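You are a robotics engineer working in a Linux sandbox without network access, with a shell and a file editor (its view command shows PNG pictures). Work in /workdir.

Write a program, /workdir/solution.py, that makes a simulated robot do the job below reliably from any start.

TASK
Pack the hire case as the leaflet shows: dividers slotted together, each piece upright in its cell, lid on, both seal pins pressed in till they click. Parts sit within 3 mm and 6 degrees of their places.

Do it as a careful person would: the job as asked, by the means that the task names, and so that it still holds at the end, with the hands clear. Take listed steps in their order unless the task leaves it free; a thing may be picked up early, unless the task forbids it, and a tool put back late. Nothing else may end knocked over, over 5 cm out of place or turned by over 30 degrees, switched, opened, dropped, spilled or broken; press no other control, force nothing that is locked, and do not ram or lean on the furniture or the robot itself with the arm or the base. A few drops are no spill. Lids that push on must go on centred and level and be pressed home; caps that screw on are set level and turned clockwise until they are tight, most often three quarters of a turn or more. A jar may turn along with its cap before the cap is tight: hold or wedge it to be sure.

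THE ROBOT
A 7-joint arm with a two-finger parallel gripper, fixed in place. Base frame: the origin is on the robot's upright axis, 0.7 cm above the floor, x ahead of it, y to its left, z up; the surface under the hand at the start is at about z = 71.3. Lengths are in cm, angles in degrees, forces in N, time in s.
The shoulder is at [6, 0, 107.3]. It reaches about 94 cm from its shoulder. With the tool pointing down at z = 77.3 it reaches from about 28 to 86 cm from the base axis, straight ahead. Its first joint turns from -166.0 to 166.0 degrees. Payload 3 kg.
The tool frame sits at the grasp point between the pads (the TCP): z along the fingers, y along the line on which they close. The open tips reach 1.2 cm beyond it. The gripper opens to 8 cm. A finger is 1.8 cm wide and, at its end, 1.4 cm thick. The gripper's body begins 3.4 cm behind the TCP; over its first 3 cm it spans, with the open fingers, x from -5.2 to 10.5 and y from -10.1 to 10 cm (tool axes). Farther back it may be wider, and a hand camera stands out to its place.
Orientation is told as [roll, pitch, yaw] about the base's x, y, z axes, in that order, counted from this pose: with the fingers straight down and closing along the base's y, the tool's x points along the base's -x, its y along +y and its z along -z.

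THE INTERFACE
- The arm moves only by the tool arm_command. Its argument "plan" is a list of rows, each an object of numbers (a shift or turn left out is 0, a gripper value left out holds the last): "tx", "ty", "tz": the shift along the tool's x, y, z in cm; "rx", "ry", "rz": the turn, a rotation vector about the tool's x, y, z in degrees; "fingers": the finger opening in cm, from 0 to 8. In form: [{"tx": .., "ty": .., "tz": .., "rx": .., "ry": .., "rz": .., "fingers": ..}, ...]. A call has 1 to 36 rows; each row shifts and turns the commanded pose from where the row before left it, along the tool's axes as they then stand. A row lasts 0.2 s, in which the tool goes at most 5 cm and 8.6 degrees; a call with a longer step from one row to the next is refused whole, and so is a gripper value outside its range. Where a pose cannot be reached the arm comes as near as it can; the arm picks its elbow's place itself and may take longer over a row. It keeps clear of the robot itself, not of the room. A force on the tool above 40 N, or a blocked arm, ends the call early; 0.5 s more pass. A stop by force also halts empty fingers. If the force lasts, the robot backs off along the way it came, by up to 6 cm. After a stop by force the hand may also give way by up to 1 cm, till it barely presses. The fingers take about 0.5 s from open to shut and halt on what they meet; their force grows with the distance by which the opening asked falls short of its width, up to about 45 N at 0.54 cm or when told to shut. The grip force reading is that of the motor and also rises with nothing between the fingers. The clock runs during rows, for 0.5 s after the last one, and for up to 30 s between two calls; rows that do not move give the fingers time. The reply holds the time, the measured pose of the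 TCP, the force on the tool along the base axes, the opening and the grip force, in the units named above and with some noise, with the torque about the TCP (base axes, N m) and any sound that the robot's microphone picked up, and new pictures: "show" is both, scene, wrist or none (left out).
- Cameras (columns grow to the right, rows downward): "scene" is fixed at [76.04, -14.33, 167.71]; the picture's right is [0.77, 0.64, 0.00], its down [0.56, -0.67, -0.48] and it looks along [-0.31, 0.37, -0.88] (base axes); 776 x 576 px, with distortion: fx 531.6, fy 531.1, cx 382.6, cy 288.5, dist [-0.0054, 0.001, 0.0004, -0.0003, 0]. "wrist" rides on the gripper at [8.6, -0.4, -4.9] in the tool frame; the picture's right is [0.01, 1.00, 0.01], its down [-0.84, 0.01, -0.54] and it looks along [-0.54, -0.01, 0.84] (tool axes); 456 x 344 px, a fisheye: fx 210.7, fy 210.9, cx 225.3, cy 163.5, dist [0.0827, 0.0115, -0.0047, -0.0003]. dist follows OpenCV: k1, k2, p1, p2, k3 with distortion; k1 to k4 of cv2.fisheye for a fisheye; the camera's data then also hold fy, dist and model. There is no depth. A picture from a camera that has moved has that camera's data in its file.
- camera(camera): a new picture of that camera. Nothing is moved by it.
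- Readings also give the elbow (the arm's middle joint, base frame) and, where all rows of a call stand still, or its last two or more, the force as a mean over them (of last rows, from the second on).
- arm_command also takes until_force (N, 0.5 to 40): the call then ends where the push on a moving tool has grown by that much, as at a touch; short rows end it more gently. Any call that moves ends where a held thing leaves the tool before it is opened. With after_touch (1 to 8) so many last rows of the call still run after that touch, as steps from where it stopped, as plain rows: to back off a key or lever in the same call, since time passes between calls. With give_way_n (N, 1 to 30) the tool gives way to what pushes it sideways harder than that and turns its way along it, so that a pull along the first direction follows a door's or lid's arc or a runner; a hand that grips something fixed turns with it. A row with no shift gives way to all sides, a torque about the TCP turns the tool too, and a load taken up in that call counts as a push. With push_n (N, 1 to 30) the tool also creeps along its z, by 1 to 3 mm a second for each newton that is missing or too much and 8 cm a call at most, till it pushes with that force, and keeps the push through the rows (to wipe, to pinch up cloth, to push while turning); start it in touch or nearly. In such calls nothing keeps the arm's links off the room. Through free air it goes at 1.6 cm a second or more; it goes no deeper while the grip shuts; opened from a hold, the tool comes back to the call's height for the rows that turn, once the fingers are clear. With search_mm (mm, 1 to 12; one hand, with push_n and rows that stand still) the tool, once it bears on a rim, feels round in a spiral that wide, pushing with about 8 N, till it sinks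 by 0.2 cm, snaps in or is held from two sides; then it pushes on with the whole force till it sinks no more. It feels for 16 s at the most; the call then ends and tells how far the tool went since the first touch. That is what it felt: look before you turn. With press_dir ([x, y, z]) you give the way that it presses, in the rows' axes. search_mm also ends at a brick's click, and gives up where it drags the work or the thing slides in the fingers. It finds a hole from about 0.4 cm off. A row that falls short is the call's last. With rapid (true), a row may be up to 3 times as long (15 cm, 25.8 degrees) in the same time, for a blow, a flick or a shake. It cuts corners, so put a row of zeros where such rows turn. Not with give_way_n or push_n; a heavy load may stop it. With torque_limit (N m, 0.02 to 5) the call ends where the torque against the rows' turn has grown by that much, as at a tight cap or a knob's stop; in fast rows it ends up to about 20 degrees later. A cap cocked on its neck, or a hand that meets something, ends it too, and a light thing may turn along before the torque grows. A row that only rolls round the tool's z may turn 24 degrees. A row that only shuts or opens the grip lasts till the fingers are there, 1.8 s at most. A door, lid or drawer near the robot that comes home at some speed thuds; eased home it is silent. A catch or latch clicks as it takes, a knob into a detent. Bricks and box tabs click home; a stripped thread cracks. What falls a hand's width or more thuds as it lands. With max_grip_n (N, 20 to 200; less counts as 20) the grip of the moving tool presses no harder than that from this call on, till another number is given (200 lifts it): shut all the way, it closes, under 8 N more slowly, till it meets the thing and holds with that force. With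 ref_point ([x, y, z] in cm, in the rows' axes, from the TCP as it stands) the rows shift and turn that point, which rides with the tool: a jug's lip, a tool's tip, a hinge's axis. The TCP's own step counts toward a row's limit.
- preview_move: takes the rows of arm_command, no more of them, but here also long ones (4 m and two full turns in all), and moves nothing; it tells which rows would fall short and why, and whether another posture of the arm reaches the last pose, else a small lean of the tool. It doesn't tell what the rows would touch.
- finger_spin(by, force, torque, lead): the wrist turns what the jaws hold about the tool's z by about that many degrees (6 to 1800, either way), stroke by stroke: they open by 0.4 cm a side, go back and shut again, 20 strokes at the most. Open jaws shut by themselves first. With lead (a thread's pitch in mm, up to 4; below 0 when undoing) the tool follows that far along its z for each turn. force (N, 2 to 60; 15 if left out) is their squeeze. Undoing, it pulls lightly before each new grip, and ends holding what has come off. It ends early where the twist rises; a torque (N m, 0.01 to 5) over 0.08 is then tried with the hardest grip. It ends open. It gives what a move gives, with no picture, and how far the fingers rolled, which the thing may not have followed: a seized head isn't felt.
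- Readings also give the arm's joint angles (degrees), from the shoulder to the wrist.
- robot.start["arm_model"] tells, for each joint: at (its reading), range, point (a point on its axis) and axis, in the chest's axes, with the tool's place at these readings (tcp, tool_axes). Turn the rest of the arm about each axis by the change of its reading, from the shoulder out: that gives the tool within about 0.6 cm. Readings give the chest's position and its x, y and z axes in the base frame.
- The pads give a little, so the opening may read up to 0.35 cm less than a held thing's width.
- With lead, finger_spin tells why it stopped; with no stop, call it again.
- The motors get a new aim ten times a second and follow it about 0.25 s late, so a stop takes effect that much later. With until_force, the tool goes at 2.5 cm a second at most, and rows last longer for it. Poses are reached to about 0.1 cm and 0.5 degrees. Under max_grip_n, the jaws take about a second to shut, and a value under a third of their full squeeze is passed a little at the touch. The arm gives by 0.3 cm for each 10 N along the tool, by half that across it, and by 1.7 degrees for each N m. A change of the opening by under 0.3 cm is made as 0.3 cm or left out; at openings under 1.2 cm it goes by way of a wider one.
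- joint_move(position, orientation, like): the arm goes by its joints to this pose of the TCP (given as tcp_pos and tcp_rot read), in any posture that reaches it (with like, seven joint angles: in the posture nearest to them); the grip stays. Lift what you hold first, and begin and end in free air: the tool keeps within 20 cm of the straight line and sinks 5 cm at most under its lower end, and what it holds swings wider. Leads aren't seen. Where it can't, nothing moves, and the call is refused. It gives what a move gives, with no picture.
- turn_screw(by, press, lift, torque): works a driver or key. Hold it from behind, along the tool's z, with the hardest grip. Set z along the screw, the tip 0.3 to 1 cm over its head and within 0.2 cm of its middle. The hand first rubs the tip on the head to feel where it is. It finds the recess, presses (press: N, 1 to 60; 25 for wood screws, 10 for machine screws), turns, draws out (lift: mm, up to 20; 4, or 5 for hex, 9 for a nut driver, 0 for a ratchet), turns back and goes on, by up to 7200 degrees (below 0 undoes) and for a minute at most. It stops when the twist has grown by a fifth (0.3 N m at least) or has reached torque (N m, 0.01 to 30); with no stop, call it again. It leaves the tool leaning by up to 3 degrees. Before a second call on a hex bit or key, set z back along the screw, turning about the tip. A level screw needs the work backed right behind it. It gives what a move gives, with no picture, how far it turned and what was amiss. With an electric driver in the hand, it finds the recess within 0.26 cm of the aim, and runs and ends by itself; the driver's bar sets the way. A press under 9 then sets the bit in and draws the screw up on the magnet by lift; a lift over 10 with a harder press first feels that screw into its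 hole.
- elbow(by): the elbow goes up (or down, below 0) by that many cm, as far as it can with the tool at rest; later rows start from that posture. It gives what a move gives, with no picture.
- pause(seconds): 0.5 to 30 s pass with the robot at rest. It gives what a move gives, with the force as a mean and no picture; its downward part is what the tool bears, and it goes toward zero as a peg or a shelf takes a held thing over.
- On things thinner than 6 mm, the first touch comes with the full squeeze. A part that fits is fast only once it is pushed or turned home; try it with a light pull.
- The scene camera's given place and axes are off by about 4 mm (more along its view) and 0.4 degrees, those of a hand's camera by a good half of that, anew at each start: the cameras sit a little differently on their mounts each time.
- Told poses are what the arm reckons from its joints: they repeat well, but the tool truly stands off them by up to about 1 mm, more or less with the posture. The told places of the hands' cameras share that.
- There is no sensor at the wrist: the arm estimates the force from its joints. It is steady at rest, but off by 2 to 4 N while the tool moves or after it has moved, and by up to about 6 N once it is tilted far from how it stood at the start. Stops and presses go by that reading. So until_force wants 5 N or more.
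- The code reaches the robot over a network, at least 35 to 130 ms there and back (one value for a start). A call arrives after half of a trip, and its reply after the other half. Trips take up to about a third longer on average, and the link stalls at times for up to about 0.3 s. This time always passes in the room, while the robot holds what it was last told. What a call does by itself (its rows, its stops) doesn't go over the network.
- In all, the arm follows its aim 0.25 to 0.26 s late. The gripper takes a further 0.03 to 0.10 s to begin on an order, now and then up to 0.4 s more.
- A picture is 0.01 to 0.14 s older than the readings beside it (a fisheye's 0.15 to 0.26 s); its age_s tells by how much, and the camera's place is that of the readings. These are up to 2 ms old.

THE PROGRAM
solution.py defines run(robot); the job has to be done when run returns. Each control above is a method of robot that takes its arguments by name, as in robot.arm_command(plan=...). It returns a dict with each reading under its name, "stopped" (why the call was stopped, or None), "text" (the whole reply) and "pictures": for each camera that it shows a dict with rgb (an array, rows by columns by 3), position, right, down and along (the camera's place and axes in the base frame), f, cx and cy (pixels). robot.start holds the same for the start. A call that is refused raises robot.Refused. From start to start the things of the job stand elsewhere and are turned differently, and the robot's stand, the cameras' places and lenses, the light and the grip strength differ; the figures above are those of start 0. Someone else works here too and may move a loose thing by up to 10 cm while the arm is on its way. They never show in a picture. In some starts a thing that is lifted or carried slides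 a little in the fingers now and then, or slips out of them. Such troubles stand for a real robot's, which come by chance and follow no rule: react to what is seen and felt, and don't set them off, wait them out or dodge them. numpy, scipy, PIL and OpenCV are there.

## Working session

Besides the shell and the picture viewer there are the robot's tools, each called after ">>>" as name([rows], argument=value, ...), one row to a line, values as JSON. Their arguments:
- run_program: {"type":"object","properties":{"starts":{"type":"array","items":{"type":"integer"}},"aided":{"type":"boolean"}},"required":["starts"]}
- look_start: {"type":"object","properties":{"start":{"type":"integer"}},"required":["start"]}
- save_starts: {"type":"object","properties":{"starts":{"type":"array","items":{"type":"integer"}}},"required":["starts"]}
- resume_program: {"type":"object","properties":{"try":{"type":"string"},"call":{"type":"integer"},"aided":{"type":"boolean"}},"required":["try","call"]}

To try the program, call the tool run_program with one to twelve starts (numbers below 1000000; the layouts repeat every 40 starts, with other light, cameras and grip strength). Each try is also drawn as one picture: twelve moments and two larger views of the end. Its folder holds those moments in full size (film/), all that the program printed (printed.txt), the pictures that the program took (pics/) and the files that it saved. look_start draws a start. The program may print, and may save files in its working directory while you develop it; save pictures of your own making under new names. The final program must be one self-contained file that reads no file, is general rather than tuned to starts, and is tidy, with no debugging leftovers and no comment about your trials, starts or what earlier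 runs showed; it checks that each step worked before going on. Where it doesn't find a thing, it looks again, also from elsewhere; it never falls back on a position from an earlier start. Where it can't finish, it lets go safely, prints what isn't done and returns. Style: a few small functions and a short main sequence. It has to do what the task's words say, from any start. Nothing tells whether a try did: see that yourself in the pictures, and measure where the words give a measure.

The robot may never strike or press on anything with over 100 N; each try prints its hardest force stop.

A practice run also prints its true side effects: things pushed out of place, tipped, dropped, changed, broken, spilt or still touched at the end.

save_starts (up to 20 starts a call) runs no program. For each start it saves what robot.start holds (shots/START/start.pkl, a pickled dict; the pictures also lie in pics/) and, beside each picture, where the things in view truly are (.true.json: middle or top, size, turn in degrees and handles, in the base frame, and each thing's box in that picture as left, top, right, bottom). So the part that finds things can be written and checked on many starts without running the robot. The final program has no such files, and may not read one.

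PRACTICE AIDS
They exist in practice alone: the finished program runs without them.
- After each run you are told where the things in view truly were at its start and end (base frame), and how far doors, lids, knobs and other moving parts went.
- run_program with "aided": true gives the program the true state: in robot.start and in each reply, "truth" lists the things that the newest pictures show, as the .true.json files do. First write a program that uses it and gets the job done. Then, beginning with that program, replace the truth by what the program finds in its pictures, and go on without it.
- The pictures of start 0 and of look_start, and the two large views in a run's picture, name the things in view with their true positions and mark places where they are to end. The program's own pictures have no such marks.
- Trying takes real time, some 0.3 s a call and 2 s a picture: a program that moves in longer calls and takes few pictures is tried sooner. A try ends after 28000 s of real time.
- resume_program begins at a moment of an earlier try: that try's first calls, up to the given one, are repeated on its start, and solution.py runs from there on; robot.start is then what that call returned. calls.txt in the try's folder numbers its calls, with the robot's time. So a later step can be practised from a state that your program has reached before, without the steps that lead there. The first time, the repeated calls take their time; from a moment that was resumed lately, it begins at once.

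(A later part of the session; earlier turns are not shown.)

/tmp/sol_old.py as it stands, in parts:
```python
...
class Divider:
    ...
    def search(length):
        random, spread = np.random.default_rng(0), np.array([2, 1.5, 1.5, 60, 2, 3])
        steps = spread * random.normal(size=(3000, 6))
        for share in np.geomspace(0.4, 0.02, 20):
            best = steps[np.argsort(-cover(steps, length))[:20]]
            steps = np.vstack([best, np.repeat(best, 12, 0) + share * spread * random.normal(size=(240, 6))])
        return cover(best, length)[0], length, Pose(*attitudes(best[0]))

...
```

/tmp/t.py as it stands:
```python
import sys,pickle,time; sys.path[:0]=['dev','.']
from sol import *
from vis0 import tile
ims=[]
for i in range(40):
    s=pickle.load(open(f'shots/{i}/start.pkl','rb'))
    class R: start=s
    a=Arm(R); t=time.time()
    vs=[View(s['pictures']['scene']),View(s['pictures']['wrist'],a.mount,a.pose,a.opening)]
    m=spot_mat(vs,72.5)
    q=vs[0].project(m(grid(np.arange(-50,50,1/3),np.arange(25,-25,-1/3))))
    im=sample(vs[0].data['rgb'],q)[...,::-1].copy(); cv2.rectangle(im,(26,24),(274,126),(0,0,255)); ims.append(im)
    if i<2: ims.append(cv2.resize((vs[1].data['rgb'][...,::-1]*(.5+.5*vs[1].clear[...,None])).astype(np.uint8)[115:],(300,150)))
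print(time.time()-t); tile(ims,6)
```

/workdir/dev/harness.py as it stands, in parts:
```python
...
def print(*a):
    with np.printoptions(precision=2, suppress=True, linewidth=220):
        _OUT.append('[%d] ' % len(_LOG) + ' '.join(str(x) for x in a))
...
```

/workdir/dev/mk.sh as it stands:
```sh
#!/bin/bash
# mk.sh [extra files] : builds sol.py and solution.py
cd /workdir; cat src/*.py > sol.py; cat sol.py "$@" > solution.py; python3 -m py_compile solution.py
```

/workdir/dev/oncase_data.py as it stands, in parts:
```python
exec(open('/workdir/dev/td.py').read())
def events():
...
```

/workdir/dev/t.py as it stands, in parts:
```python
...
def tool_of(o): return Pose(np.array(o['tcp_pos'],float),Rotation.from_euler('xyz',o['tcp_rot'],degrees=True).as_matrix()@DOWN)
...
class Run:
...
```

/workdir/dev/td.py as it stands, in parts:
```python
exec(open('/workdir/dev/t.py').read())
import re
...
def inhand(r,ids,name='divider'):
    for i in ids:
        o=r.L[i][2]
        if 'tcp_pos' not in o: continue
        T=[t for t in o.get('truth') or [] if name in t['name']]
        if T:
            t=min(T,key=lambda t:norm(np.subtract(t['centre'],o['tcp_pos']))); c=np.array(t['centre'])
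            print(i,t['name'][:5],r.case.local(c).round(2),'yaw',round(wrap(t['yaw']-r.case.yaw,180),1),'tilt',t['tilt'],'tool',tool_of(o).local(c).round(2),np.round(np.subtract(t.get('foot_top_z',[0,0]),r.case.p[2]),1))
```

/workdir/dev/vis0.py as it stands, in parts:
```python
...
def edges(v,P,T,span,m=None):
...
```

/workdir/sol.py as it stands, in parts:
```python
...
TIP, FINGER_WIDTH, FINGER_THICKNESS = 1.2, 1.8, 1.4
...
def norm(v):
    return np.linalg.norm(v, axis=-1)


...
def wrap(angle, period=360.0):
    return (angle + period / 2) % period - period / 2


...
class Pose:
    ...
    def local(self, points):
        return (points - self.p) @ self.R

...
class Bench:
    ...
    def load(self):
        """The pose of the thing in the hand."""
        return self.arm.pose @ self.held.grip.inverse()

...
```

```bash
cd /workdir && cat src/g_dividers.py
```

```text
# ---------------------------------------------------------------- step 2: the dividers

DIVIDER_PLACES = [(LONG, 0, 3, 0), (LONG, 0, -3, 0), (SHORT, 0, 0, 90), (SHORT, -6, 0, 90), (SHORT, 6, 0, 90)]
PINCH_FROM_END, SCOOP_FROM_END = 2.25, 0.9
PARKING = np.array([0, -5.5, LID[2]])       # where a divider is stood on the lid


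def across(pose, divider):
    return abs(pose.local(divider.pose.p)[1])


def survey_lid(bench):
    """Finds the lid. Returns views of it and the dividers that stand on it."""
    scale = bench.scale
    locate_lid(bench)
    views = [bench.look_along(bench.lid @ Pose(y * Y), 26, period=180) for y in (7, -7)]
    for view in views:
        view.blot(view.clear, bench.lid(scale * handle_solid()))
    top = bench.lid @ Pose(scale * LID[2] * Z)
    return views, list(find_dividers(views, top, (-15, 15), (-10, 10), scale, (0,)))


def survey_store(bench):
    """Finds the lid and the loose dividers. One that is hidden by a fallen one is kept while its board shows."""
    scale, store = bench.scale, bench.store
    lid_views, fresh = survey_lid(bench)
    views = [bench.look_along(store.nudged([0, y, 0, 0, 0, 90]), 23) for y in (3, -5, -12)]
    kept = [d for d in bench.dividers if not d.fallen and shows_board(views, d, scale)]
    fresh += find_dividers(views, store, (-26, 20), (-17, 17), scale, (0, CLIP_HEIGHT))
    bench.dividers = fresh + [old for old in kept if all(across(old.pose, new) > 1.3 for new in fresh)]
    for _ in range(3):
        spot = spot_fallen(lid_views + views, store, bench.dividers, scale)
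        if not spot:
            break
        close = [bench.look_along(spot.nudged([x, 0, 0, 0, 0, yaw]), distance, slant)
                 for x, yaw, distance, slant in ((0, 90, 19, 4), (-6, 0, 21, 35), (6, 180, 21, 35))]
        others = [d for d in bench.dividers
                  if d.fallen or across(spot, d) > 2.5 or any(across(d.pose, old) < 0.4 for old in kept)]
        fallen = fit_fallen(lid_views + views + close, spot, others, scale)
        print("  fallen", fallen.length, bench.case.local(fallen.pose.p), round(lean(fallen.pose)), shows_board(close, fallen, scale))  #D
        if not shows_board(close, replace(fallen, length=0.8 * fallen.length), scale):
            break
        bench.dividers = others + [fallen]
    if not any(divider.fallen for divider in bench.dividers):
        bench.dividers = fresh
    print("store", bench.case.local(bench.lid.p), [(d.length, *bench.case.local(d.pose.p).round(1).tolist()) for d in bench.dividers], len(fresh))  #D


def shove_cost(bench, frame, x, limit):
    """What it takes to push a divider so far that it can be grasped at x; best away from the case."""
    beyond = abs(x) - limit
    return (beyond > 0.01) * (DETOUR + beyond / 2 + 2 * (x * frame.R[:, 0] @ bench.mat.R[:, 0] > 0))


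def pinches(bench, divider):
    """Grasps of the top edge: best near the middle, worst where the fingers can't follow it into the case."""
    scale, end = bench.scale, bench.scale * divider.length / 2
    for x in np.r_[0, np.arange(end - PINCH_FROM_END + 4.2, 0.5, -0.3)]:
        inside = min(x, end - PINCH_FROM_END)
        at_slot = abs(wrap(inside - end, scale * CELL) - scale * WALL) < 1.5
        hindered = at_slot and divider.length == SHORT
        height = scale * DIVIDER_HEIGHT + TIP - (1.2 if hindered else 1.8)
        for side, yaw, slack in product((1, -1), (0, 180), (1.3, 0.7, 0.45)):
            cost = inside / 8 + 2 * hindered + at_slot + 0.3 / slack
            cost += 2 * shove_cost(bench, divider.pose, side * x, inside)
            yield Grasp(divider.pose, Pose(np.array([side * x, 0, height]), hand(yaw, 3)), WALL, slack, cost, divider)


def scoops(bench, divider):
    """Grasps from above that take in both long edges of a fallen divider, in a level frame on its lower one."""
    height, limit = bench.scale * DIVIDER_HEIGHT, bench.scale * divider.length / 2 - SCOOP_FROM_END
    up = bench.lid.R[:, 2] if lid_gap(bench, divider) < -3 else Z
    pose = divider.pose.nudged([0, 0, height, 180, 0, 0]) if up @ divider.pose.R[:, 2] < 0 else divider.pose
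    pose = pose.nudged([0, 0, 0, 0, 0, 180 * (up @ pose.R[:, 1] > 0)])
    rise, span = height * up @ pose.R[:, 2], -height * up @ pose.R[:, 1]
    frame = pose.nudged([0, 0, 0, heading([rise, span]), 0, 0])
    others = frame.local(bench.obstacles(but=divider))
    taken_in = others[(np.abs(others[:, 1] - span / 2) < span / 2 + 0.7) & (others[:, 2] > 0.4), 0]
    for x, side, yaw, slack in product(np.arange(limit + 12, 0, -0.3), (1, -1), (0, 180), (1.4, 0.7)):
        low, high = (frame.local(bench.ground(frame([side * x, y, 0]), 1.1))[2] for y in (-1.3, span + 1.3))
        grip = Pose(np.array([side * x, span / 2, max(low, 0) + TIP + 0.3]), hand(yaw))
        cost = 8 + min(x, limit) / 5 + 0.5 / slack + shove_cost(bench, frame, side * x, limit)
        if np.all(np.abs(taken_in - side * x) > FINGER_WIDTH / 2 + 0.3) and high - max(low, 0) < 0.2:
            yield Grasp(frame, grip, span + WALL * rise / height, slack, cost, divider)


def shove_divider(bench, grasp, distance):
    """Pushes a divider along its length towards a grasp, so that its end stands out from its neighbours."""
    arm, divider, scale = bench.arm, grasp.thing, bench.scale
    pose = divider.pose.nudged([0, 0, 0, 0, 0, 180 * (divider.pose.local(grasp.pose.p)[0] < 0)])
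    x, way, pushes = distance - scale * divider.length / 2 - FINGER_THICKNESS, towards(pose.yaw), []
    for share, y, yaw in product(np.arange(0.2, 1, 0.15), (0, 0.5, -0.5), (90, 270)):
        spot = pose([x, 0, share * DIVIDER_HEIGHT])
        grip = Pose(y * Y + max(0.6, bench.ground(spot)[2] - spot[2] + TIP + 0.3) * Z, hand(yaw))
        pushes.append(Grasp(Pose(spot, turn(pose.yaw * Z)), grip, 0, 0, abs(share - 0.5 - pose.R[2, 2] / 4) + abs(y)))
    cloud, stroke = bench.obstacles(but=divider), (distance + 1.4) * way
    pushes = [push for push in pushes if all(gaps(push.pose.shifted(-share * stroke), 0, cloud, 0).min() > -0.2
                                             for share in (1, 0.75, 0.5, 0.25))]
    push = bench.choose(pushes, 0.3, -0.2, but=divider)
    start = push.pose.shifted(-stroke)
    bench.go(bench.above(start, 10), fingers=0)
    if bench.lower(start):
        bench.dividers.remove(divider)
        bench.skim(push.grip.p[2] - 0.6)
        arm.feel(arm.aim.shifted(stroke), 8, 0.3)
        print("  shoved", round(distance, 1), pose.local(arm.pose.p) - x * X, arm.reply["ft_force"])  #D
        arm.shift(-0.8 * way, 0.3)
    arm.shift(5 * Z)


def lid_gap(bench, divider):
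    """How far a divider is from the lid's sides; well below zero where it is on the lid."""
    points = bench.lid.local(divider.pose(face_points(divider.length, bench.scale)))
    return outside(*points.T[:2], bench.scale * LID).min()


def lid_moves(bench, dividers):
    """Grasps of the lid, where it leaves no room for a finger beside one of the dividers and can still go back."""
    if any(-1 < lid_gap(bench, divider) < 2.2 for divider in dividers) and bench.mat.local(bench.lid.p)[1] < 11:
        yield from (replace(grasp, cost=grasp.cost + 1.5 * DETOUR) for grasp in lid_grasps(bench.lid, bench.scale))


def slide_lid(bench, grasp):
    """Slides the lid a finger's width away from the dividers."""
    bench.go(bench.above(grasp.pose, 11), fingers=grasp.opening)
    bench.take(grasp)
    bench.arm.feel(within_reach(bench.arm.aim.shifted(FINGER_WIDTH * bench.mat.R[:, 1] + 0.15 * Z)), 8, 0.3)
    bench.release(grasp.slack)


def rest_on_lid(bench, place):
    """Gives the divider in the hand a place on the lid, with either end of the lid as the x axis."""
    frames = [bench.lid.nudged([0, 0, 0, 0, 0, yaw]) @ place for yaw in (0, 180)]
    bench.held = bench.choose([replace(bench.held, frame=frame, slack=1.4) for frame in frames], 0.1, -1)


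def tip_off_handle(bench, side):
    """Nudges the lower edge of a divider off the lid's handle, and pushes that edge in until the divider stands."""
    arm, scale = bench.arm, bench.scale
    astride = min((bench.lid @ Pose((scale * LID[2] + TIP + 0.5) * Z, hand(yaw)) for yaw in (0, 180)), key=strain)
    opening, nudge = scale * DIVIDER_HEIGHT + 0.2, 1.15
    bench.go(astride.shifted(5 * Z), fingers=6.5)
    bench.reach(astride)
    arm.sink(1.0)
    arm.shift(0.75 * Z)
    arm.grip(*np.linspace(6, opening, 5))
    arm.shift(nudge * side, 0.15)
    arm.shift((scale * HANDLE[1] + WALL + 0.1 - opening / 2 - nudge) * side + 0.6 * Z, 0.1)
    arm.shift(0.8 * side, 0.1)
    arm.shift(5 * Z)


def scoop(bench, grasp):
    """Closes the fingers towards the lower edge of a fallen divider, which rights it if it is steep."""
    arm, way = bench.arm, -grasp.frame.R[:, 1]
    bench.go(bench.above(grasp.pose, 12), fingers=grasp.opening)
    bench.reach(grasp.pose)
    bench.skim(0.8 * (grasp.width - 2.7))
    at_rest = arm.force
    for opening in np.r_[np.arange(grasp.width, 0.8, -0.5), 0.5]:
        arm.grip(opening)
        print("    scoop", opening, arm.opening, arm.force - at_rest)  #D
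        if norm(arm.force - at_rest) > 7:
            arm.grip(opening + 0.6, opening + 1.2)
            raise Trouble("a divider is caught")
        if arm.opening > opening + 0.2:
            break
        arm.shift(0.25 * way * (opening > 0.8))


def raise_divider(bench, grasp):
    """Takes a fallen divider to the lid: upright, or by its edges to lean it against the handle."""
    arm, divider, scale = bench.arm, grasp.thing, bench.scale
    scoop(bench, grasp)
    by_edges, up = arm.opening > 1, divider.pose.R[:, 2] @ grasp.frame.R
    width = arm.opening + 0.3 if by_edges else WALL
    frame = Pose(divider.pose(scale * DIVIDER_HEIGHT / 2 * Z), grasp.frame.R) if by_edges else grasp.frame
    bench.close(replace(grasp, frame=frame, grip=Pose(frame.local(arm.pose.p) * [1, 0, 1], grasp.grip.R), width=width))
    bench.dividers.remove(divider)
    if by_edges:
        rest_on_lid(bench, Pose(scale * (HANDLE[2] + WALL) * Z))
    else:
        rest_on_lid(bench, Pose(scale * PARKING, turn(-25 * (up[2] < 0) * X)))       # upside down, it is to fall flat
    bench.lift()
    side = -np.sign(up[1]) * bench.held.frame.R[:, 1]
    bench.let_go()
    if by_edges:
        tip_off_handle(bench, side)


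def pinch_divider(bench, grasp):
    """Picks up a standing divider after a close look."""
    divider = grasp.thing
    targets = [grasp.frame([0, 0, DIVIDER_HEIGHT]) - aside * facing_away(grasp.frame).R[:, 1] for aside in (7, 2)]
    views = [bench.look_at(target, 19, polar(grasp.pose)[3], 0) for target in targets]
    fit = refine(views, grasp.frame, divider_model(divider.length, bench.scale), (0.15, 0.2, 0, 0, 0, 1), (3, 2))
    print("divider", divider.length, "grasp", grasp.grip.p, grasp.opening, "relook", grasp.frame.local(fit.pose.p), round(fit.support, 2))  #D
    divider.pose = fit.pose
    if fit.support < 0.55 or norm(fit.pose.p - grasp.frame.p) > 0.3:
        raise Trouble("the divider has moved")
    grasp.frame = fit.pose
    bench.go(grasp.pose.shifted(5.5 * Z), fingers=grasp.opening)
    bench.take(grasp)
    bench.dividers.remove(divider)
    with suppress(NoRoom):
        rest_on_lid(bench, Pose(bench.scale * PARKING))
    bench.lift()


def take_divider(bench, length):
    """Gets a divider of this length into the hand, first making room or righting one where that is needed."""
    if not bench.cups:
        survey_table(bench)
    for _ in range(10):
        survey_store(bench)
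        dividers = [divider for divider in bench.dividers if divider.length == length or divider.fallen]
        if not dividers:
            raise Trouble("no such divider is to be seen")
        grasps = [(scoops if divider.fallen else pinches)(bench, divider) for divider in dividers]
        grasp = bench.choose(chain(lid_moves(bench, dividers), *grasps), 0.6)
        if not (divider := grasp.thing):
            slide_lid(bench, grasp)
            continue
        limit = bench.scale * divider.length / 2 - (SCOOP_FROM_END if divider.fallen else PINCH_FROM_END)
        beyond = abs(grasp.grip.p[0]) - limit
        if divider.fallen or beyond > 0.01: print("  plan", divider.fallen, grasp.grip.p, round(grasp.width, 2), grasp.slack, round(beyond, 1))  #D
        if beyond > 0.01:
            shove_divider(bench, grasp, min(beyond + 1.2, 4.2))
        elif divider.fallen:
            raise_divider(bench, grasp)
        else:
            return pinch_divider(bench, grasp)
    raise Trouble("no divider can be made to stand ready")


def way_in(place, length, scale, play):
    """A divider's poses on its way past the rim: one corner dips in, moves up to the wall, and the other follows."""
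    corner, rim = scale * length / 2, scale * (RIM[2] - FLOOR)
    steps = ((-play, 0.8, 6), (-play, -0.9, 6), (play - 0.2, -0.9, 4.5), (play - 0.07, -1.2, 0), (play - 0.25, -1.5, 0))
    return [place.nudged([corner + x, 0, rim + z, 0, tilt, 0]) @ Pose(-corner * X) for x, z, tilt in steps]


def insert_divider(bench, length, x, y, yaw, play):
    """Lowers the divider in the hand into the case. Returns whether it came to rest with its slots engaged."""
    arm, grip = bench.arm, bench.held.grip
    yaw = min((yaw, yaw + 180), key=lambda angle: strain(bench.at(x, y, FLOOR, angle) @ grip))
    bench.track_case([bench.look_from(Pose(bench.case([0, 0, 17]), bench.at(x, y, 0, yaw).R @ grip.R))])
    place = bench.at(x, y, FLOOR, yaw)
    first, *others = [pose @ grip for pose in way_in(place, length, bench.scale, play)]
    bench.go(first.shifted(3 * Z))
    bench.lower(first)
    lag = (arm.aim.p - first.p) @ place.R[:, 1] * place.R[:, 1]
    for pose in others:
        arm.feel(pose.shifted(lag), 6, 0.25)
        if arm.reply["stopped"]: print("  caught", place.local(bench.load().p))  #D
    for along in (0.1, -0.2, 0.3, -0.4, 0.2):
        arm.sink(RIM[2])
        print("  down", place.local(bench.load().p), turn_vector(place.R.T @ bench.load().R), arm.opening)  #D
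        if place.local(bench.load().p)[2] < 1.5:
            return True
        arm.shift(0.5 * Z + along * place.R[:, 0], 0.25)
    return False


def stow_divider(bench, *place):
    for play in (0.3, 0.45, 0.6):
        if play > 0.3:
            bench.regrip()
        if insert_divider(bench, *place, play):
            return bench.release()
    raise Trouble("the divider doesn't go in")


def bring_divider(bench, length, x, y, yaw):
    take_divider(bench, length)
    stow_divider(bench, length, x, y, yaw)


def pull_divider(bench, views, divider):
    """Takes a jammed divider out of the case. It may be anywhere along its own line."""
    guesses = [divider.pose @ Pose(x * X) for x in np.arange(-4, 4.1, 0.4)]
    divider.pose = best_fit(views, guesses, divider_model(divider.length, bench.scale), (0.3, 0.1), (5, 3, 2)).pose
    bench.dividers.append(divider)
    pinch_divider(bench, bench.choose([grasp for grasp in pinches(bench, divider) if grasp.cost < DETOUR], 0.6))


def divider_is_in(bench, length, x, y, yaw):
    """Looks at a divider's place. One that stands proud is pressed down or, where that won't do, put in afresh."""
    model, pressed = divider_model(length, bench.scale), 0
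    for _ in range(6):
        top = bench.at(x, y, FLOOR + DIVIDER_HEIGHT, yaw)
        views = [bench.look_along(top.nudged([0, 0, 0, 0, 0, 90]), 19, slant, 180) for slant in (3, 32)]
        bench.track_case(views)
        place = bench.at(x, y, FLOOR, yaw)
        guesses = [place.nudged([0, 0, z, 0, side * heading([length / 2, z]), 0])
                   for z, side in product((0, 0.5, 1, 1.7), (0, 1, -1))]
        fit = best_fit(views, guesses[2:], model, (0.2, 0.2, 0.5, 0, 3, 1), (5, 3, 2))
        print("  seen", place.local(fit.pose.p), turn_vector(place.R.T @ fit.pose.R), round(fit.support, 2))  #D
        if fit.support < 0.6:
            return False
        proud, along = max((place.local(fit.pose(along * X))[2], along) for along in (CELL, -CELL))
        if proud < 0.2:
            return True
        if proud < 2.2 and pressed < 2:
            bench.press(top.nudged([along * (lean(fit.pose) > 1.5), 0, 0, 0, 0, 0]), proud, 15)
            pressed += 1
        else:
            pull_divider(bench, views, Divider(length, fit.pose))
            stow_divider(bench, length, x, y, yaw)
            pressed = 0
    raise Trouble("the divider doesn't go home")


def pack_dividers(bench):
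    for place in DIVIDER_PLACES:
        persist(bench, bring_divider, divider_is_in, *place)
```

```bash
cd /workdir; cat dev/harness.py | head -40; cat dev/t.py | head -60; sed -n 97,104p runs/066_start166/calls.txt | cut -c1-400
```

```text
# ---- dev harness
import pickle as _pk, traceback as _tb, sys as _sys, time as _time, builtins as _b
_LOG = []; _OUT = []; LIMIT = globals().get("LIMIT", 1500)
def print(*a):
    with np.printoptions(precision=2, suppress=True, linewidth=220):
        _OUT.append('[%d] ' % len(_LOG) + ' '.join(str(x) for x in a))
def _slim(o):
    o = dict(o); o['pictures'] = {k: {a: b for a, b in p.items() if a != 'rgb'} for k, p in (o.get('pictures') or {}).items()}
    return o
class _Spy:
    def __init__(s, r):
        s._r = r; s.start = r.start; s.Refused = r.Refused; _LOG.append(('start', {}, _slim(r.start), ''))
    def __getattr__(s, name):
        def call(**kw):
            if len(_LOG) > LIMIT: raise RuntimeError("call limit")
            o = getattr(s._r, name)(**kw)
            st = [f.name for f in _tb.extract_stack()]; st = st[st.index('run') + 2:-1]
            _LOG.append((name, kw, _slim(o), '/'.join(st)))
            return o
        return call
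_run = run
def run(robot):
    t0 = _time.process_time()
    try:
        _run(_Spy(robot))
    except Exception:
        _OUT.append(_tb.format_exc()); _b.print(_OUT[-1][-500:])
    finally:
        _OUT.append('cpu %.0f calls %d pics %d' % (_time.process_time() - t0, len(_LOG), sum(len(l[2]['pictures']) for l in _LOG)))
        _pk.dump(_LOG, open('log.pkl', 'wb')); open('out.txt', 'w').write('\n'.join(_OUT) + '\n'); _b.print(_OUT[-1])
import sys; sys.path.insert(0,'/workdir'); sys.path.insert(0,'/workdir/dev')
import pickle, glob, time, json
from sol import *
import sol
from vis0 import tile
np.set_printoptions(precision=3,suppress=True,linewidth=200)
def tool_of(o): return Pose(np.array(o['tcp_pos'],float),Rotation.from_euler('xyz',o['tcp_rot'],degrees=True).as_matrix()@DOWN)
def wv(o,mount): return View(o['pictures']['wrist'],mount,tool_of(o),o['width'])
def draw(view,ptsets,crop=None,size=450,cols=((0,255,255),(255,0,255),(0,0,255),(255,255,0)),text=None,gain=1.):
    im=np.clip(view.data['rgb'][...,::-1]*float(gain),0,255).astype(np.uint8); qs=[view.project(np.reshape(p,(-1,3))) for p in ptsets]
    if crop is None: k=size/im.shape[1]; o=np.zeros(2); sh=(size,int(im.shape[0]*k))
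    else:
        q=view.project(np.reshape(crop,(-1,3))) if crop is not True else np.vstack(qs)
        q=np.clip(q,0,[im.shape[1],im.shape[0]])
        lo,hi=q.min(0)-8,q.max(0)+8; w=(hi-lo).max(); o=(lo+hi)/2-w/2; k=size/w; sh=(size,size)
    out=cv2.warpAffine(im,np.array([[k,0,-k*o[0]],[0,k,-k*o[1]]]),sh,flags=cv2.INTER_CUBIC if k>=1 else cv2.INTER_LINEAR)
    for i,q in enumerate(qs):
        for x,y in (q-o)*k:
            if -9<x<3000 and -9<y<3000: cv2.circle(out,(int(round(x)),int(round(y))),1 if k>1.4 else 0,cols[i%len(cols)],-1)
    if text is not None: cv2.putText(out,str(text),(4,18),0,.6,(0,255,255),2)
    return out
def ray(view,px):
    r=least_squares(lambda d:view.project(view.camera(np.r_[d,1.]))-px,[0,0.]).x
    return view.camera.p,unit(view.camera.R@np.r_[r,1.])
def hit(view,px,z):
    c,d=ray(view,np.array(px,float)); return c+d*(z-c[2])/d[2]
def start0():
    L=pickle.load(open('/workdir/runs/004_start0/log.pkl','rb'))[1:]+pickle.load(open('/workdir/runs/005_start0/log.pkl','rb'))[1:15]
    m=np.array([-0.069,-0.048,-0.259,-0.032,0.177,-0.19])
    h0,h1=np.array([34.16,42.076,71.92]),np.array([54.065,22.,71.92])
    return [wv(o,m) for o in L],Pose((h0+h1)/2,turn(heading(h1-h0)*Z))
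def fitdims(vs,pose,d,fn,free=(0,1,2,5),spans=(5,3,2,2,2)):
    """fn(d)-> list of ('sil'|'line', points, contrast, n)"""
    d=np.array(d,float); free=list(free)
    for span in spans:
        M=[]
        for v in vs:
            for k,(kind,S,con,n) in enumerate(fn(d)):
                idx=np.arange(len(S))
                if kind=='sil': idx=cv2.convexHull(np.float32(v.project(pose(S))),None,True,False)[:,0]; idx=np.r_[idx,idx[0]]
                Wt=np.eye(len(S))[idx]
                way=np.r_[0,np.cumsum(norm(np.diff(S[idx],axis=0)))]; at=(np.arange(n)[:,None]+[.5,.52])*way[-1]/n
                W=np.stack([np.interp(at,way,c) for c in Wt.T],-1); E=W@S
                ok=v.shows(v.project(pose(E[:,0])))
                q,nn,st=find_edges(v,pose(E),con,span); ok&=st>.04
                M.append((v,k,W[ok,0],q[ok],nn[ok]))
        def ap(x):
            st=np.zeros(6); st[free]=x[:len(free)]; return pose.nudged(st),d+x[len(free):]
        def res(x):
            P,dd=ap(x); S=fn(dd)
            return np.concatenate([((v.project(P(W@S[k][1]))-q)*n).sum(1) for v,k,W,q,n in M]+[x*.3])
        r=least_squares(res,np.zeros(len(free)+len(d)),loss='cauchy',f_scale=.2*span); pose,d=ap(r.x)
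    return pose,d,np.median(abs(r.fun)),[[pose(W@fn(d)[k][1]) for v2,k,W,q,n in M if v2 is v] for v in vs]
import os
class Run:
        s.path=path=glob.glob('/workdir/runs/'+path)[0]; s.L=pickle.load(open(path+'/log.pkl','rb')); s.mount=np.zeros(6); s.k=int(path.split('start')[-1].split('_')[0])
        s.files={}
        for cam in ('wrist','scene'):
            fs=sorted(glob.glob(path+'/pics/*_%s.png'%cam),key=lambda f:int(f.split('/')[-1].split('_')[0]))
97 286.4 s arm_command
98 288.4 s arm_command
99 290.5 s arm_command
100 291.3 s arm_command
101 293.0 s arm_command
102 294.6 s arm_command
103 295.9 s arm_command
104 299.5 s arm_command
```

```bash
cd /workdir && dev/mk.sh dev/harness.py; cat > /tmp/s1.py <<'E'
exec(open('/workdir/dev/td.py').read())
r=Run('066_start166')
for i in range(96,104):
    n,a,o,st=r.L[i]
    print(i,n,{k:(v if k!='plan' else [{kk:round(vv,2) for kk,vv in row.items() if abs(vv)>.005} for row in v][-8:]) for k,v in a.items()} if i>=99 else '')
    print('    ',o['text'][:700].replace('\n',' | ') if i>=98 else '')
inhand(r,range(95,107))
E
python3 /tmp/s1.py
```

```text
96 arm_command 
     
97 arm_command 
     
98 arm_command 
     clock: 288.4 | tcp_pos: [0.66, 42.91, 75.41] | tcp_rot: [0.1, 2.8, 136.8] | ft_force: [1.7, -0.7, 0.5] | wrist_torque: [0.07, 0.19, 0.07] | width: 1.63 | grasp_force: 0.1 | joint angles: [74.0, 25.9, 17.2, 143.8, -35.8, 16.3, -12.3] | elbow: [9.4, 20.81, 132.3] | joints allow a turn about the tool's z of: [170.0, -220.0] | chest position: [0.01, 0.01, 107.3] | chest axes: [[1.0, 0.0, 0.0], [0.0, 1.0, 0.0], [0.0, 0.0, 1.0]]
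99 arm_command {'plan': [{'fingers': 0.95}, {'fingers': 0.35}, {'fingers': 0.35}, {'fingers': 0.35}, {'fingers': 0.03}, {'fingers': 0.03}, {'fingers': 0.03}]}
     clock: 290.5 | tcp_pos: [0.67, 42.91, 75.48] | tcp_rot: [0.1, 2.8, 136.8] | ft_force: [-0.2, -1.0, 0.8] | mean force: [1.61, -0.81, 0.85] | wrist_torque: [0.21, -0.02, 0.13] | width: 0.24 | grasp_force: 26.5 | joint angles: [73.9, 25.8, 17.3, 143.9, -35.7, 16.3, -12.4] | elbow: [9.41, 20.72, 132.3] | joints allow a turn about the tool's z of: [170.0, -220.0] | chest position: [0.01, 0.01, 107.3] | chest axes: [[1.0, 0.0, 0.0], [0.0, 1.0, 0.0], [0.0, 0.0, 1.0]] | stops so far: 1, the hardest at 129 N | stopped in row 5: the force on the tool passed its limit at 129 N (the readings are from after the stop); the commanded pose is now the measured one
100 arm_command {'plan': [{}], 'show': 'none'}
     clock: 291.3 | tcp_pos: [0.67, 42.91, 75.47] | tcp_rot: [0.1, 2.8, 136.8] | ft_force: [-0.1, -1.1, 0.9] | mean force: [-0.12, -1.16, 1.02] | wrist_torque: [0.22, 0.0, 0.11] | width: 0.24 | grasp_force: 26.3 | joint angles: [73.9, 25.8, 17.3, 143.9, -35.7, 16.3, -12.4] | elbow: [9.41, 20.72, 132.3] | joints allow a turn about the tool's z of: [170.0, -220.0] | chest position: [0.01, 0.01, 107.3] | chest axes: [[1.0, 0.0, 0.0], [0.0, 1.0, 0.0], [0.0, 0.0, 1.0]] | stops so far: 1, the hardest at 129 N
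101 arm_command {'plan': [{'fingers': 0.7}, {'fingers': 1.6}, {'fingers': 1.6}, {'fingers': 1.6}]}
     clock: 293.0 | tcp_pos: [0.67, 42.91, 75.47] | tcp_rot: [0.1, 2.8, 136.8] | ft_force: [-0.1, -1.0, 0.8] | mean force: [-0.16, -1.02, 0.83] | wrist_torque: [0.21, 0.0, 0.11] | width: 1.58 | grasp_force: 0.1 | joint angles: [73.9, 25.8, 17.3, 143.9, -35.7, 16.3, -12.4] | elbow: [9.41, 20.72, 132.3] | joints allow a turn about the tool's z of: [170.0, -220.0] | chest position: [0.01, 0.01, 107.3] | chest axes: [[1.0, 0.0, 0.0], [0.0, 1.0, 0.0], [0.0, 0.0, 1.0]] | stops so far: 1, the hardest at 129 N
102 arm_command {'plan': [{'tx': 0.03, 'tz': -0.6}, {'tx': 0.03, 'tz': -0.6}, {'tx': 0.03, 'tz': -0.6}, {'tx': 0.03, 'tz': -0.6}, {'tx': 0.03, 'tz': -0.6}], 'show': 'none'}
     clock: 294.6 | tcp_pos: [0.7, 42.91, 78.5] | tcp_rot: [0.1, 2.8, 136.8] | ft_force: [-0.3, 0.7, -1.3] | wrist_torque: [0.0, -0.05, -0.02] | width: 1.58 | grasp_force: 0.0 | joint angles: [69.4, 20.6, 22.8, 145.9, -30.3, 19.6, -16.8] | elbow: [9.4, 18.2, 134.19] | joints allow a turn about the tool's z of: [170.0, -220.0] | chest position: [0.01, 0.01, 107.3] | chest axes: [[1.0, 0.0, 0.0], [0.0, 1.0, 0.0], [0.0, 0.0, 1.0]] | stops so far: 1, the hardest at 129 N
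103 arm_command {'plan': [{'tx': 0.1, 'tz': -2.13}, {'tx': 0.1, 'tz': -2.13}, {'tx': 0.1, 'tz': -2.13}, {'tx': 0.1, 'tz': -2.13}], 'show': 'none'}
     clock: 295.9 | tcp_pos: [0.68, 42.93, 87.0] | tcp_rot: [0.1, 2.8, 136.8] | ft_force: [1.0, 0.8, 0.1] | wrist_torque: [-0.09, -0.04, -0.08] | width: 1.58 | grasp_force: 0.1 | joint angles: [60.3, 4.6, 36.2, 148.8, -8.8, 30.1, -32.6] | elbow: [6.29, 10.41, 138.3] | joints allow a turn about the tool's z of: [150.0, -210.0] | chest position: [0.01, 0.01, 107.3] | chest axes: [[1.0, 0.0, 0.0], [0.0, 1.0, 0.0], [0.0, 0.0, 1.0]] | stops so far: 1, the hardest at 129 N
95 short [-32.25 -21.27   1.97] yaw -1.3 tilt 0 tool [-0.78 -2.65 12.92] [-0.  4.]
96 short [-32.25 -21.27   1.97] yaw -1.3 tilt 0 tool [-0.4  -0.08  6.92] [-0.  4.]
97 short [-32.25 -21.27   1.97] yaw -1.3 tilt 0 tool [-0.28 -0.12  3.38] [-0.  4.]
98 short [-32.25 -21.27   1.97] yaw -1.3 tilt 0 tool [-0.1  -0.1   1.41] [-0.  4.]
99 short [-32.19 -21.35   1.97] yaw -1.3 tilt 1 tool [-0.04 -0.02  1.48] [-0.  4.]
100 short [-32.19 -21.35   1.97] yaw -1.3 tilt 1 tool [-0.04 -0.02  1.47] [-0.  4.]
101 short [-32.19 -21.35   1.97] yaw -1.3 tilt 0 tool [-0.04 -0.02  1.47] [-0.  4.]
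102 short [-32.19 -21.35   1.97] yaw -1.3 tilt 0 tool [-0.21 -0.    4.49] [-0.  4.]
103 short [-32.19 -21.35   1.97] yaw -1.3 tilt 0 tool [-0.6  -0.01 12.99] [-0.  4.]
104 long  [-0.11 -3.09  2.37] yaw -0.3 tilt 0 tool [-0.94  2.48 12.96] [0.4 4.4]
105 long  [-0.11 -3.09  2.37] yaw -0.3 tilt 0 tool [-0.    2.45 13.23] [0.4 4.4]
106 short [-31.38 -14.74   1.97] yaw -0.3 tilt 0 tool [-3.74 -0.77 16.1 ] [-0.  4.]
```

```bash
cd /workdir && cat > dev/pinch_stats.py <<'E'
exec(open('/workdir/dev/t.py').read())
import re
rows=[]
for p in sorted(glob.glob('/workdir/runs/*/log.pkl')):
    try: L=pickle.load(open(p,'rb'))
    except Exception: continue
    if not isinstance(L[0],tuple) or len(L[0])<4: continue
    for i,(n,a,o,st) in enumerate(L):
        if n!='arm_command' or 'close' not in st or 'divider' not in st: continue
        plan=[r.get('fingers') for r in a['plan']]
        if None in plan or plan[-1]>0.2: continue
        b=L[i-1][2]
        if 'tcp_pos' not in b: continue
        T=[t for t in b.get('truth') or [] if 'divider' in t['name']]
        if not T: continue
        tool=tool_of(b); t=min(T,key=lambda t:norm(tool.local(np.array(t['centre']))*[.1,1,1]))
        c=tool.local(np.array(t['centre']))
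        m=re.search(r'limit at (\d+) N',o['stopped'] or '')
        top=t['foot_top_z'][1]
        rows.append(dict(run=p.split('/')[-2],i=i,name=t['name'][:4],c=c,depth=top-tool.p[2]+TIP,h=top-t['foot_top_z'][0],dyaw=wrap(t['yaw']-tool.yaw,180),tilt=t['tilt'],F=int(m.group(1)) if m else 0,
            dz=o['tcp_pos'][2]-b['tcp_pos'][2],w0=b['width'],w=o['width'],g=o['grasp_force'],plan=plan,pitch=np.degrees(np.arcsin(tool.R[2,0])),roll=np.degrees(np.arcsin(tool.R[2,1])),
            df=np.subtract(o['ft_force'],b['ft_force']),stop=(o['stopped'] or '')[:16],cz=tool.p[2]-t['centre'][2]))
pickle.dump(rows,open('/tmp/pinch.pkl','wb')); print(len(rows))
for r in rows:
    if r['F']: print(r['run'],r['i'],r['name'],r['c'].round(2),'cz %.2f'%r['cz'],'dyaw %.1f pitch %.1f roll %.1f'%(r['dyaw'],r['pitch'],r['roll']),'F',r['F'],'dz %.2f'%r['dz'],r['w0'],r['w'],r['g'],np.round(r['plan'],2),r['stop'])
E
python3 dev/pinch_stats.py
```

```text
1008
032_start54 46 long [ 1.61 -0.03  1.27] cz 1.27 dyaw 0.1 pitch -0.0 roll -0.1 F 852 dz 3.58 0.97 1.87 0.6 [0.35 0.35 0.35 0.03 0.03 0.03] stopped in row 5
036_start70 105 shor [-0.03 -0.14  1.42] cz 1.42 dyaw -0.2 pitch 3.1 roll -0.1 F 42 dz 0.61 0.97 0.21 32.2 [0.35 0.35 0.35 0.03 0.03 0.03] stopped in row 4
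042_start108 99 shor [ 0.02 -0.08  1.31] cz 1.31 dyaw -0.2 pitch 3.0 roll 0.0 F 40 dz 0.02 1.01 0.36 0.0 [0.35 0.35 0.35 0.03 0.03 0.03] stopped in row 4
045_start92 162 shor [-0.02 -0.11  1.32] cz 1.32 dyaw 0.0 pitch 2.9 roll -0.2 F 40 dz -0.03 1.59 0.38 0.1 [0.95 0.35 0.35 0.35 0.03 0.03 0.03] stopped in row 6
066_start166 99 shor [-0.1  -0.1   1.41] cz 1.41 dyaw 0.2 pitch 2.8 roll 0.1 F 129 dz 0.07 1.63 0.24 26.5 [0.95 0.35 0.35 0.35 0.03 0.03 0.03] stopped in row 5
```

```bash
cd /workdir && cat > /tmp/s2.py <<'E'
import pickle,numpy as np
np.set_printoptions(precision=2,suppress=True,linewidth=200)
R=[r for r in pickle.load(open('/tmp/pinch.pkl','rb')) if int(r['run'][:3])>=14 and r['tilt']<5 and abs(r['c'][1])<.6]
print(len(R))
def tab(name,f,edges):
    v=np.array([f(r) for r in R]); print(name)
    for a,b in zip(edges,edges[1:]):
        S=[r for r,x in zip(R,v) if a<=x<b]
        if S: print('  %.2f..%.2f n=%d stops=%d  |dz|>.04: %d  median|df| %.1f'%(a,b,len(S),sum(r['F']>0 for r in S),sum(abs(r['dz'])>.04 for r in S),np.median([np.linalg.norm(r['df']) for r in S])))
tab('cz',lambda r:r['cz'],[0,1.1,1.2,1.25,1.3,1.35,1.4,1.45,1.5,1.7,2.5])
tab('|offset|',lambda r:abs(r['c'][1]),[0,.02,.04,.06,.08,.1,.13,.17,.25,.6])
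tab('|x|',lambda r:abs(r['c'][0]),[0,.5,1.2,2,3,4,5,7,12])
tab('long',lambda r:r['name']=='long',[0,.5,2])
tab('dyaw',lambda r:abs(r['dyaw']),[0,.15,.3,.6,1,9])
from collections import Counter
print(Counter(tuple(np.round(r['plan'],2)) for r in R).most_common(6))
print(np.percentile([r['w'] for r in R],[1,10,50,90,99]),np.percentile([r['g'] for r in R],[1,10,50,90,99]))
for r in R:
    if abs(r['dz'])>.04: print(r['run'],r['i'],r['name'],r['c'],'dz %.2f'%r['dz'],r['w'],r['g'],r['df'],r['F'])
E
python3 /tmp/s2.py
```

```text
990
cz
  0.00..1.10 n=30 stops=0  |dz|>.04: 2  median|df| 0.3
  1.10..1.20 n=140 stops=0  |dz|>.04: 7  median|df| 0.7
  1.20..1.25 n=193 stops=0  |dz|>.04: 12  median|df| 0.5
  1.25..1.30 n=263 stops=1  |dz|>.04: 19  median|df| 0.7
  1.30..1.35 n=201 stops=2  |dz|>.04: 13  median|df| 0.7
  1.35..1.40 n=97 stops=0  |dz|>.04: 7  median|df| 0.6
  1.40..1.45 n=29 stops=2  |dz|>.04: 9  median|df| 1.1
  1.45..1.50 n=11 stops=0  |dz|>.04: 1  median|df| 0.4
  1.70..2.50 n=18 stops=0  |dz|>.04: 0  median|df| 0.4
|offset|
  0.00..0.02 n=186 stops=0  |dz|>.04: 8  median|df| 0.4
  0.02..0.04 n=197 stops=1  |dz|>.04: 14  median|df| 0.5
  0.04..0.06 n=146 stops=0  |dz|>.04: 12  median|df| 0.5
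  0.06..0.08 n=137 stops=0  |dz|>.04: 10  median|df| 0.7
  0.08..0.10 n=124 stops=2  |dz|>.04: 11  median|df| 0.7
  0.10..0.13 n=117 stops=1  |dz|>.04: 11  median|df| 1.1
  0.13..0.17 n=63 stops=1  |dz|>.04: 3  median|df| 1.0
  0.17..0.25 n=18 stops=0  |dz|>.04: 1  median|df| 1.5
  0.25..0.60 n=2 stops=0  |dz|>.04: 0  median|df| 1.2
|x|
  0.00..0.50 n=446 stops=4  |dz|>.04: 25  median|df| 0.5
  0.50..1.20 n=17 stops=0  |dz|>.04: 1  median|df| 0.7
  1.20..2.00 n=295 stops=1  |dz|>.04: 32  median|df| 0.8
  2.00..3.00 n=9 stops=0  |dz|>.04: 0  median|df| 0.2
  3.00..4.00 n=9 stops=0  |dz|>.04: 2  median|df| 0.9
  4.00..5.00 n=40 stops=0  |dz|>.04: 1  median|df| 0.5
  5.00..7.00 n=75 stops=0  |dz|>.04: 3  median|df| 1.0
  7.00..12.00 n=99 stops=0  |dz|>.04: 6  median|df| 0.5
long
  0.00..0.50 n=582 stops=4  |dz|>.04: 32  median|df| 0.5
  0.50..2.00 n=408 stops=1  |dz|>.04: 38  median|df| 0.7
dyaw
  0.00..0.15 n=261 stops=2  |dz|>.04: 16  median|df| 0.6
  0.15..0.30 n=194 stops=3  |dz|>.04: 14  median|df| 0.6
  0.30..0.60 n=399 stops=0  |dz|>.04: 27  median|df| 0.5
  0.60..1.00 n=133 stops=0  |dz|>.04: 13  median|df| 0.8
  1.00..9.00 n=3 stops=0  |dz|>.04: 0  median|df| 1.0
[((np.float64(0.35), np.float64(0.35), np.float64(0.35), np.float64(0.03), np.float64(0.03), np.float64(0.03)), 532), ((np.float64(0.95), np.float64(0.35), np.float64(0.35), np.float64(0.35), np.float64(0.03), np.float64(0.03), np.float64(0.03)), 449), ((np.float64(0.35), np.float64(0.35), np.float64(0.03), np.float64(0.03), np.float64(0.03)), 9)]
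[0.22 0.27 0.29 0.3  0.31] [20.8  23.6  33.25 42.9  45.01]
014_start0 44 long [-1.76  0.02  1.21] dz -0.05 0.29 45.1 [-0.7 -1.1 -1.8] 0
014_start5 212 shor [0.03 0.09 1.27] dz 0.05 0.29 37.6 [-2.8 -2.7  4.3] 0
015_start19 47 long [-1.48 -0.13  1.4 ] dz -0.07 0.3 31.1 [ 2.3  0.7 -1.4] 0
015_start22 68 shor [-0.13 -0.06  1.2 ] dz 0.07 0.28 27.7 [0.6 1.2 0.3] 0
015_start22 110 shor [0.02 0.02 1.21] dz 0.05 0.28 27.0 [-0.9 -0.5  1.7] 0
015_start6 47 long [-1.52 -0.12  1.39] dz -0.07 0.3 37.3 [ 2.  -0.1 -2.5] 0
016_start3 47 long [-1.81 -0.02  1.44] dz 0.05 0.27 25.8 [ 0.2 -0.2  0.6] 0
016_start8 26 long [ 1.9  -0.11  1.16] dz 0.08 0.28 30.5 [0.5 0.8 0.3] 0
017_start1 26 long [1.55 0.12 1.28] dz -0.14 0.3 36.8 [-0.3  0.7 -2.3] 0
017_start1 64 shor [ 0.08 -0.05  1.08] dz 0.11 0.3 36.7 [1.3 0.1 0.6] 0
017_start15 45 long [-1.81 -0.05  1.37] dz -0.08 0.3 24.1 [ 1.   1.2 -0.9] 0
020_start13 154 shor [-0.03  0.02  1.3 ] dz -0.12 0.29 20.7 [0.1 0.1 0.2] 0
020_start17 52 long [-1.92 -0.08  1.39] dz -0.05 0.3 43.3 [ 0.4  1.7 -3. ] 0
020_start18 52 long [ 1.59 -0.02  1.22] dz -0.05 0.28 21.5 [0.2 0.4 0.1] 0
021_start17 78 shor [ 0.12 -0.07  1.39] dz -0.12 0.3 42.6 [-0.5  0.2  0.1] 0
022_start17 117 shor [ 0.04 -0.06  1.25] dz 0.06 0.3 43.2 [-0.1  0.3 -0.7] 0
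022_start7 161 shor [ 0.04 -0.03  1.37] dz -0.11 0.3 26.2 [0.1 0.  0.1] 0
027_start17 386 shor [-6.64  0.1   1.27] dz 0.11 0.3 43.3 [-4.  -3.2  1.8] 0
032_start48 91 long [-1.86  0.03  1.25] dz 0.04 0.27 26.9 [-0.7  1.4  1.2] 0
032_start51 89 long [ 1.58 -0.03  1.33] dz 0.09 0.24 33.7 [ 1.8 -0.4  2.4] 0
032_start54 46 long [ 1.61 -0.03  1.27] dz 3.58 1.87 0.6 [-0.4  4.3  3.9] 852
033_start56 129 shor [-0.11 -0.01  1.17] dz -0.07 0.29 21.5 [-1.2  0.1  0.9] 0
033_start57 82 long [1.44 0.   1.53] dz -0.11 0.3 42.9 [ 2.5 -1.4 -0.6] 0
033_start77 81 long [ 8.83 -0.06  1.61] dz 0.07 0.28 38.1 [1.4 0.7 0.5] 0
033_start77 139 shor [-0.03 -0.08  1.29] dz 0.04 0.21 39.0 [ 0.  -0.9  1.4] 0
033_start94 173 shor [-0.12 -0.02  1.34] dz 0.07 0.23 41.2 [-0.1 -0.4  0.2] 0
036_start70 105 shor [-0.03 -0.14  1.42] dz 0.61 0.21 32.2 [-0.2 -3.7 14.9] 42
036_start70 143 shor [-0.07 -0.09  1.31] dz 0.09 0.29 31.9 [3.5 2.8 0. ] 0
036_start72 74 long [8.97 0.05 1.81] dz -0.04 0.27 32.1 [-0.2 -0.6 -0.1] 0
036_start76 41 long [ 1.55 -0.13  1.29] dz 0.04 0.28 29.3 [0.1 0.8 0.5] 0
036_start76 70 long [ 1.57 -0.09  1.33] dz 0.04 0.28 30.0 [0.3 1.1 0.2] 0
036_start76 99 shor [-1.35 -0.04  1.16] dz 0.09 0.28 29.4 [2.2 1.  0.1] 0
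036_start76 168 shor [-0.08 -0.08  1.33] dz -0.05 0.28 29.8 [0.5 0.4 0.2] 0
038_start111 41 long [-1.85  0.03  1.27] dz -0.04 0.3 26.1 [-0.5 -0.7  0.3] 0
038_start111 70 long [-1.85 -0.01  1.36] dz -0.13 0.3 25.9 [ 0.1  0.2 -4.2] 0
038_start115 76 long [ 1.62 -0.02  1.5 ] dz -0.09 0.32 38.8 [ 2.2  1.9 -1.2] 0
038_start116 41 long [ 1.49 -0.04  1.29] dz 0.04 0.29 43.3 [-0.9 -1.   0. ] 0
038_start41 173 shor [-0.24 -0.05  1.13] dz 0.04 0.29 36.6 [ 1.8  1.8 -0.2] 0
038_start44 89 long [ 9.01 -0.07  1.63] dz 0.06 0.29 42.8 [-0.4  0.7 -0.5] 0
038_start79 74 long [-1.56 -0.09  1.16] dz 0.04 0.28 45.0 [-1.   0.1 -1.6] 0
040_start42 86 shor [-0.17  0.02  1.28] dz -0.04 0.28 35.4 [ 0.6  0.1 -0.6] 0
041_start91 111 long [ 9.66 -0.04  1.96] dz -0.08 0.29 23.2 [ 1.2  2.  -2. ] 0
041_start96 100 shor [-0.09 -0.1   1.1 ] dz 0.06 0.29 44.7 [-0.1 -0.2 -1.2] 0
042_start100 104 shor [-1.21 -0.04  1.14] dz 0.07 0.27 36.7 [ 0.4 -0.9  0.5] 0
042_start102 46 long [ 1.68 -0.07  1.4 ] dz 0.07 0.27 21.9 [1.8 0.8 0.8] 0
042_start106 102 shor [ 6.63 -0.12  1.65] dz 0.04 0.29 40.6 [-0.1 -0.4 -1. ] 0
042_start108 248 shor [-6.54  0.07  0.92] dz 0.07 0.29 27.5 [-2.3 -3.8  1.4] 0
042_start110 107 shor [-0.17  0.01  1.27] dz 0.15 0.22 42.0 [1.2 0.5 1.8] 0
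045_start92 196 shor [ 1.17 -0.09  1.33] dz 0.04 0.29 41.3 [0.9 3.  0. ] 0
046_start114 41 long [-1.89 -0.12  1.24] dz 0.08 0.22 29.7 [-0.4  0.6  1. ] 0
046_start119 41 long [ 1.29 -0.08  1.33] dz 0.08 0.29 26.5 [1.  0.4 0.3] 0
046_start119 70 long [-1.74 -0.05  1.17] dz 0.04 0.29 26.3 [ 0.6 -0.9 -1.1] 0
046_start82 157 shor [-0.05 -0.04  1.22] dz 0.04 0.29 35.0 [-0.1  0.2 -0.1] 0
047_start121 170 shor [-0.08 -0.1   1.11] dz 0.05 0.29 41.9 [-0.3  0.2 -1.3] 0
047_start81 208 long [ 1.98 -0.12  1.31] dz -0.06 0.28 38.7 [ 1.4 -0.3 -0.9] 0
061_start20 110 shor [-1.29 -0.11  1.17] dz 0.07 0.29 28.1 [3.6 1.2 0.5] 0
061_start30 70 long [-8.15 -0.04  0.93] dz -0.10 0.29 41.1 [1.  0.1 0.6] 0
062_start152 104 long [ 1.47 -0.09  1.5 ] dz -0.12 0.29 26.2 [ 0.   1.  -3.6] 0
062_start153 157 shor [-0.03 -0.02  1.24] dz -0.10 0.29 22.8 [ 1.1 -1.   0.9] 0
062_start154 108 shor [-0.   -0.06  1.29] dz -0.04 0.27 32.8 [ 0.1 -0.2 -0.3] 0
062_start161 112 long [3.6  0.04 1.49] dz -0.08 0.29 37.8 [ 0.2 -0.6 -2.5] 0
062_start163 73 long [-4.21 -0.11  1.18] dz -0.10 0.3 23.4 [ 0.7 -0.1 -1.4] 0
065_start163 70 long [-1.85 -0.19  1.23] dz 0.04 0.3 23.3 [ 2.8  0.5 -2.1] 0
066_start164 59 long [1.52 0.02 1.41] dz -0.04 0.28 32.0 [0.6 0.5 0.4] 0
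066_start166 99 shor [-0.1  -0.1   1.41] dz 0.07 0.24 26.5 [-1.9 -0.3  0.3] 129
066_start167 70 long [ 3.88 -0.14  1.52] dz -0.04 0.3 25.1 [ 0.9  0.5 -1.5] 0
066_start171 88 long [-1.83 -0.04  1.2 ] dz -0.06 0.3 23.2 [-0.8 -0.5  0. ] 0
066_start173 100 shor [-0.05 -0.03  1.32] dz -0.05 0.28 27.9 [ 0.9 -0.1  0. ] 0
066_start174 111 long [ 7.92 -0.03  1.7 ] dz 0.04 0.28 27.1 [ 0.1 -0.1 -0.1] 0
066_start174 169 shor [-0.07 -0.06  1.31] dz 0.04 0.28 26.9 [1.6 1.5 0. ] 0
```

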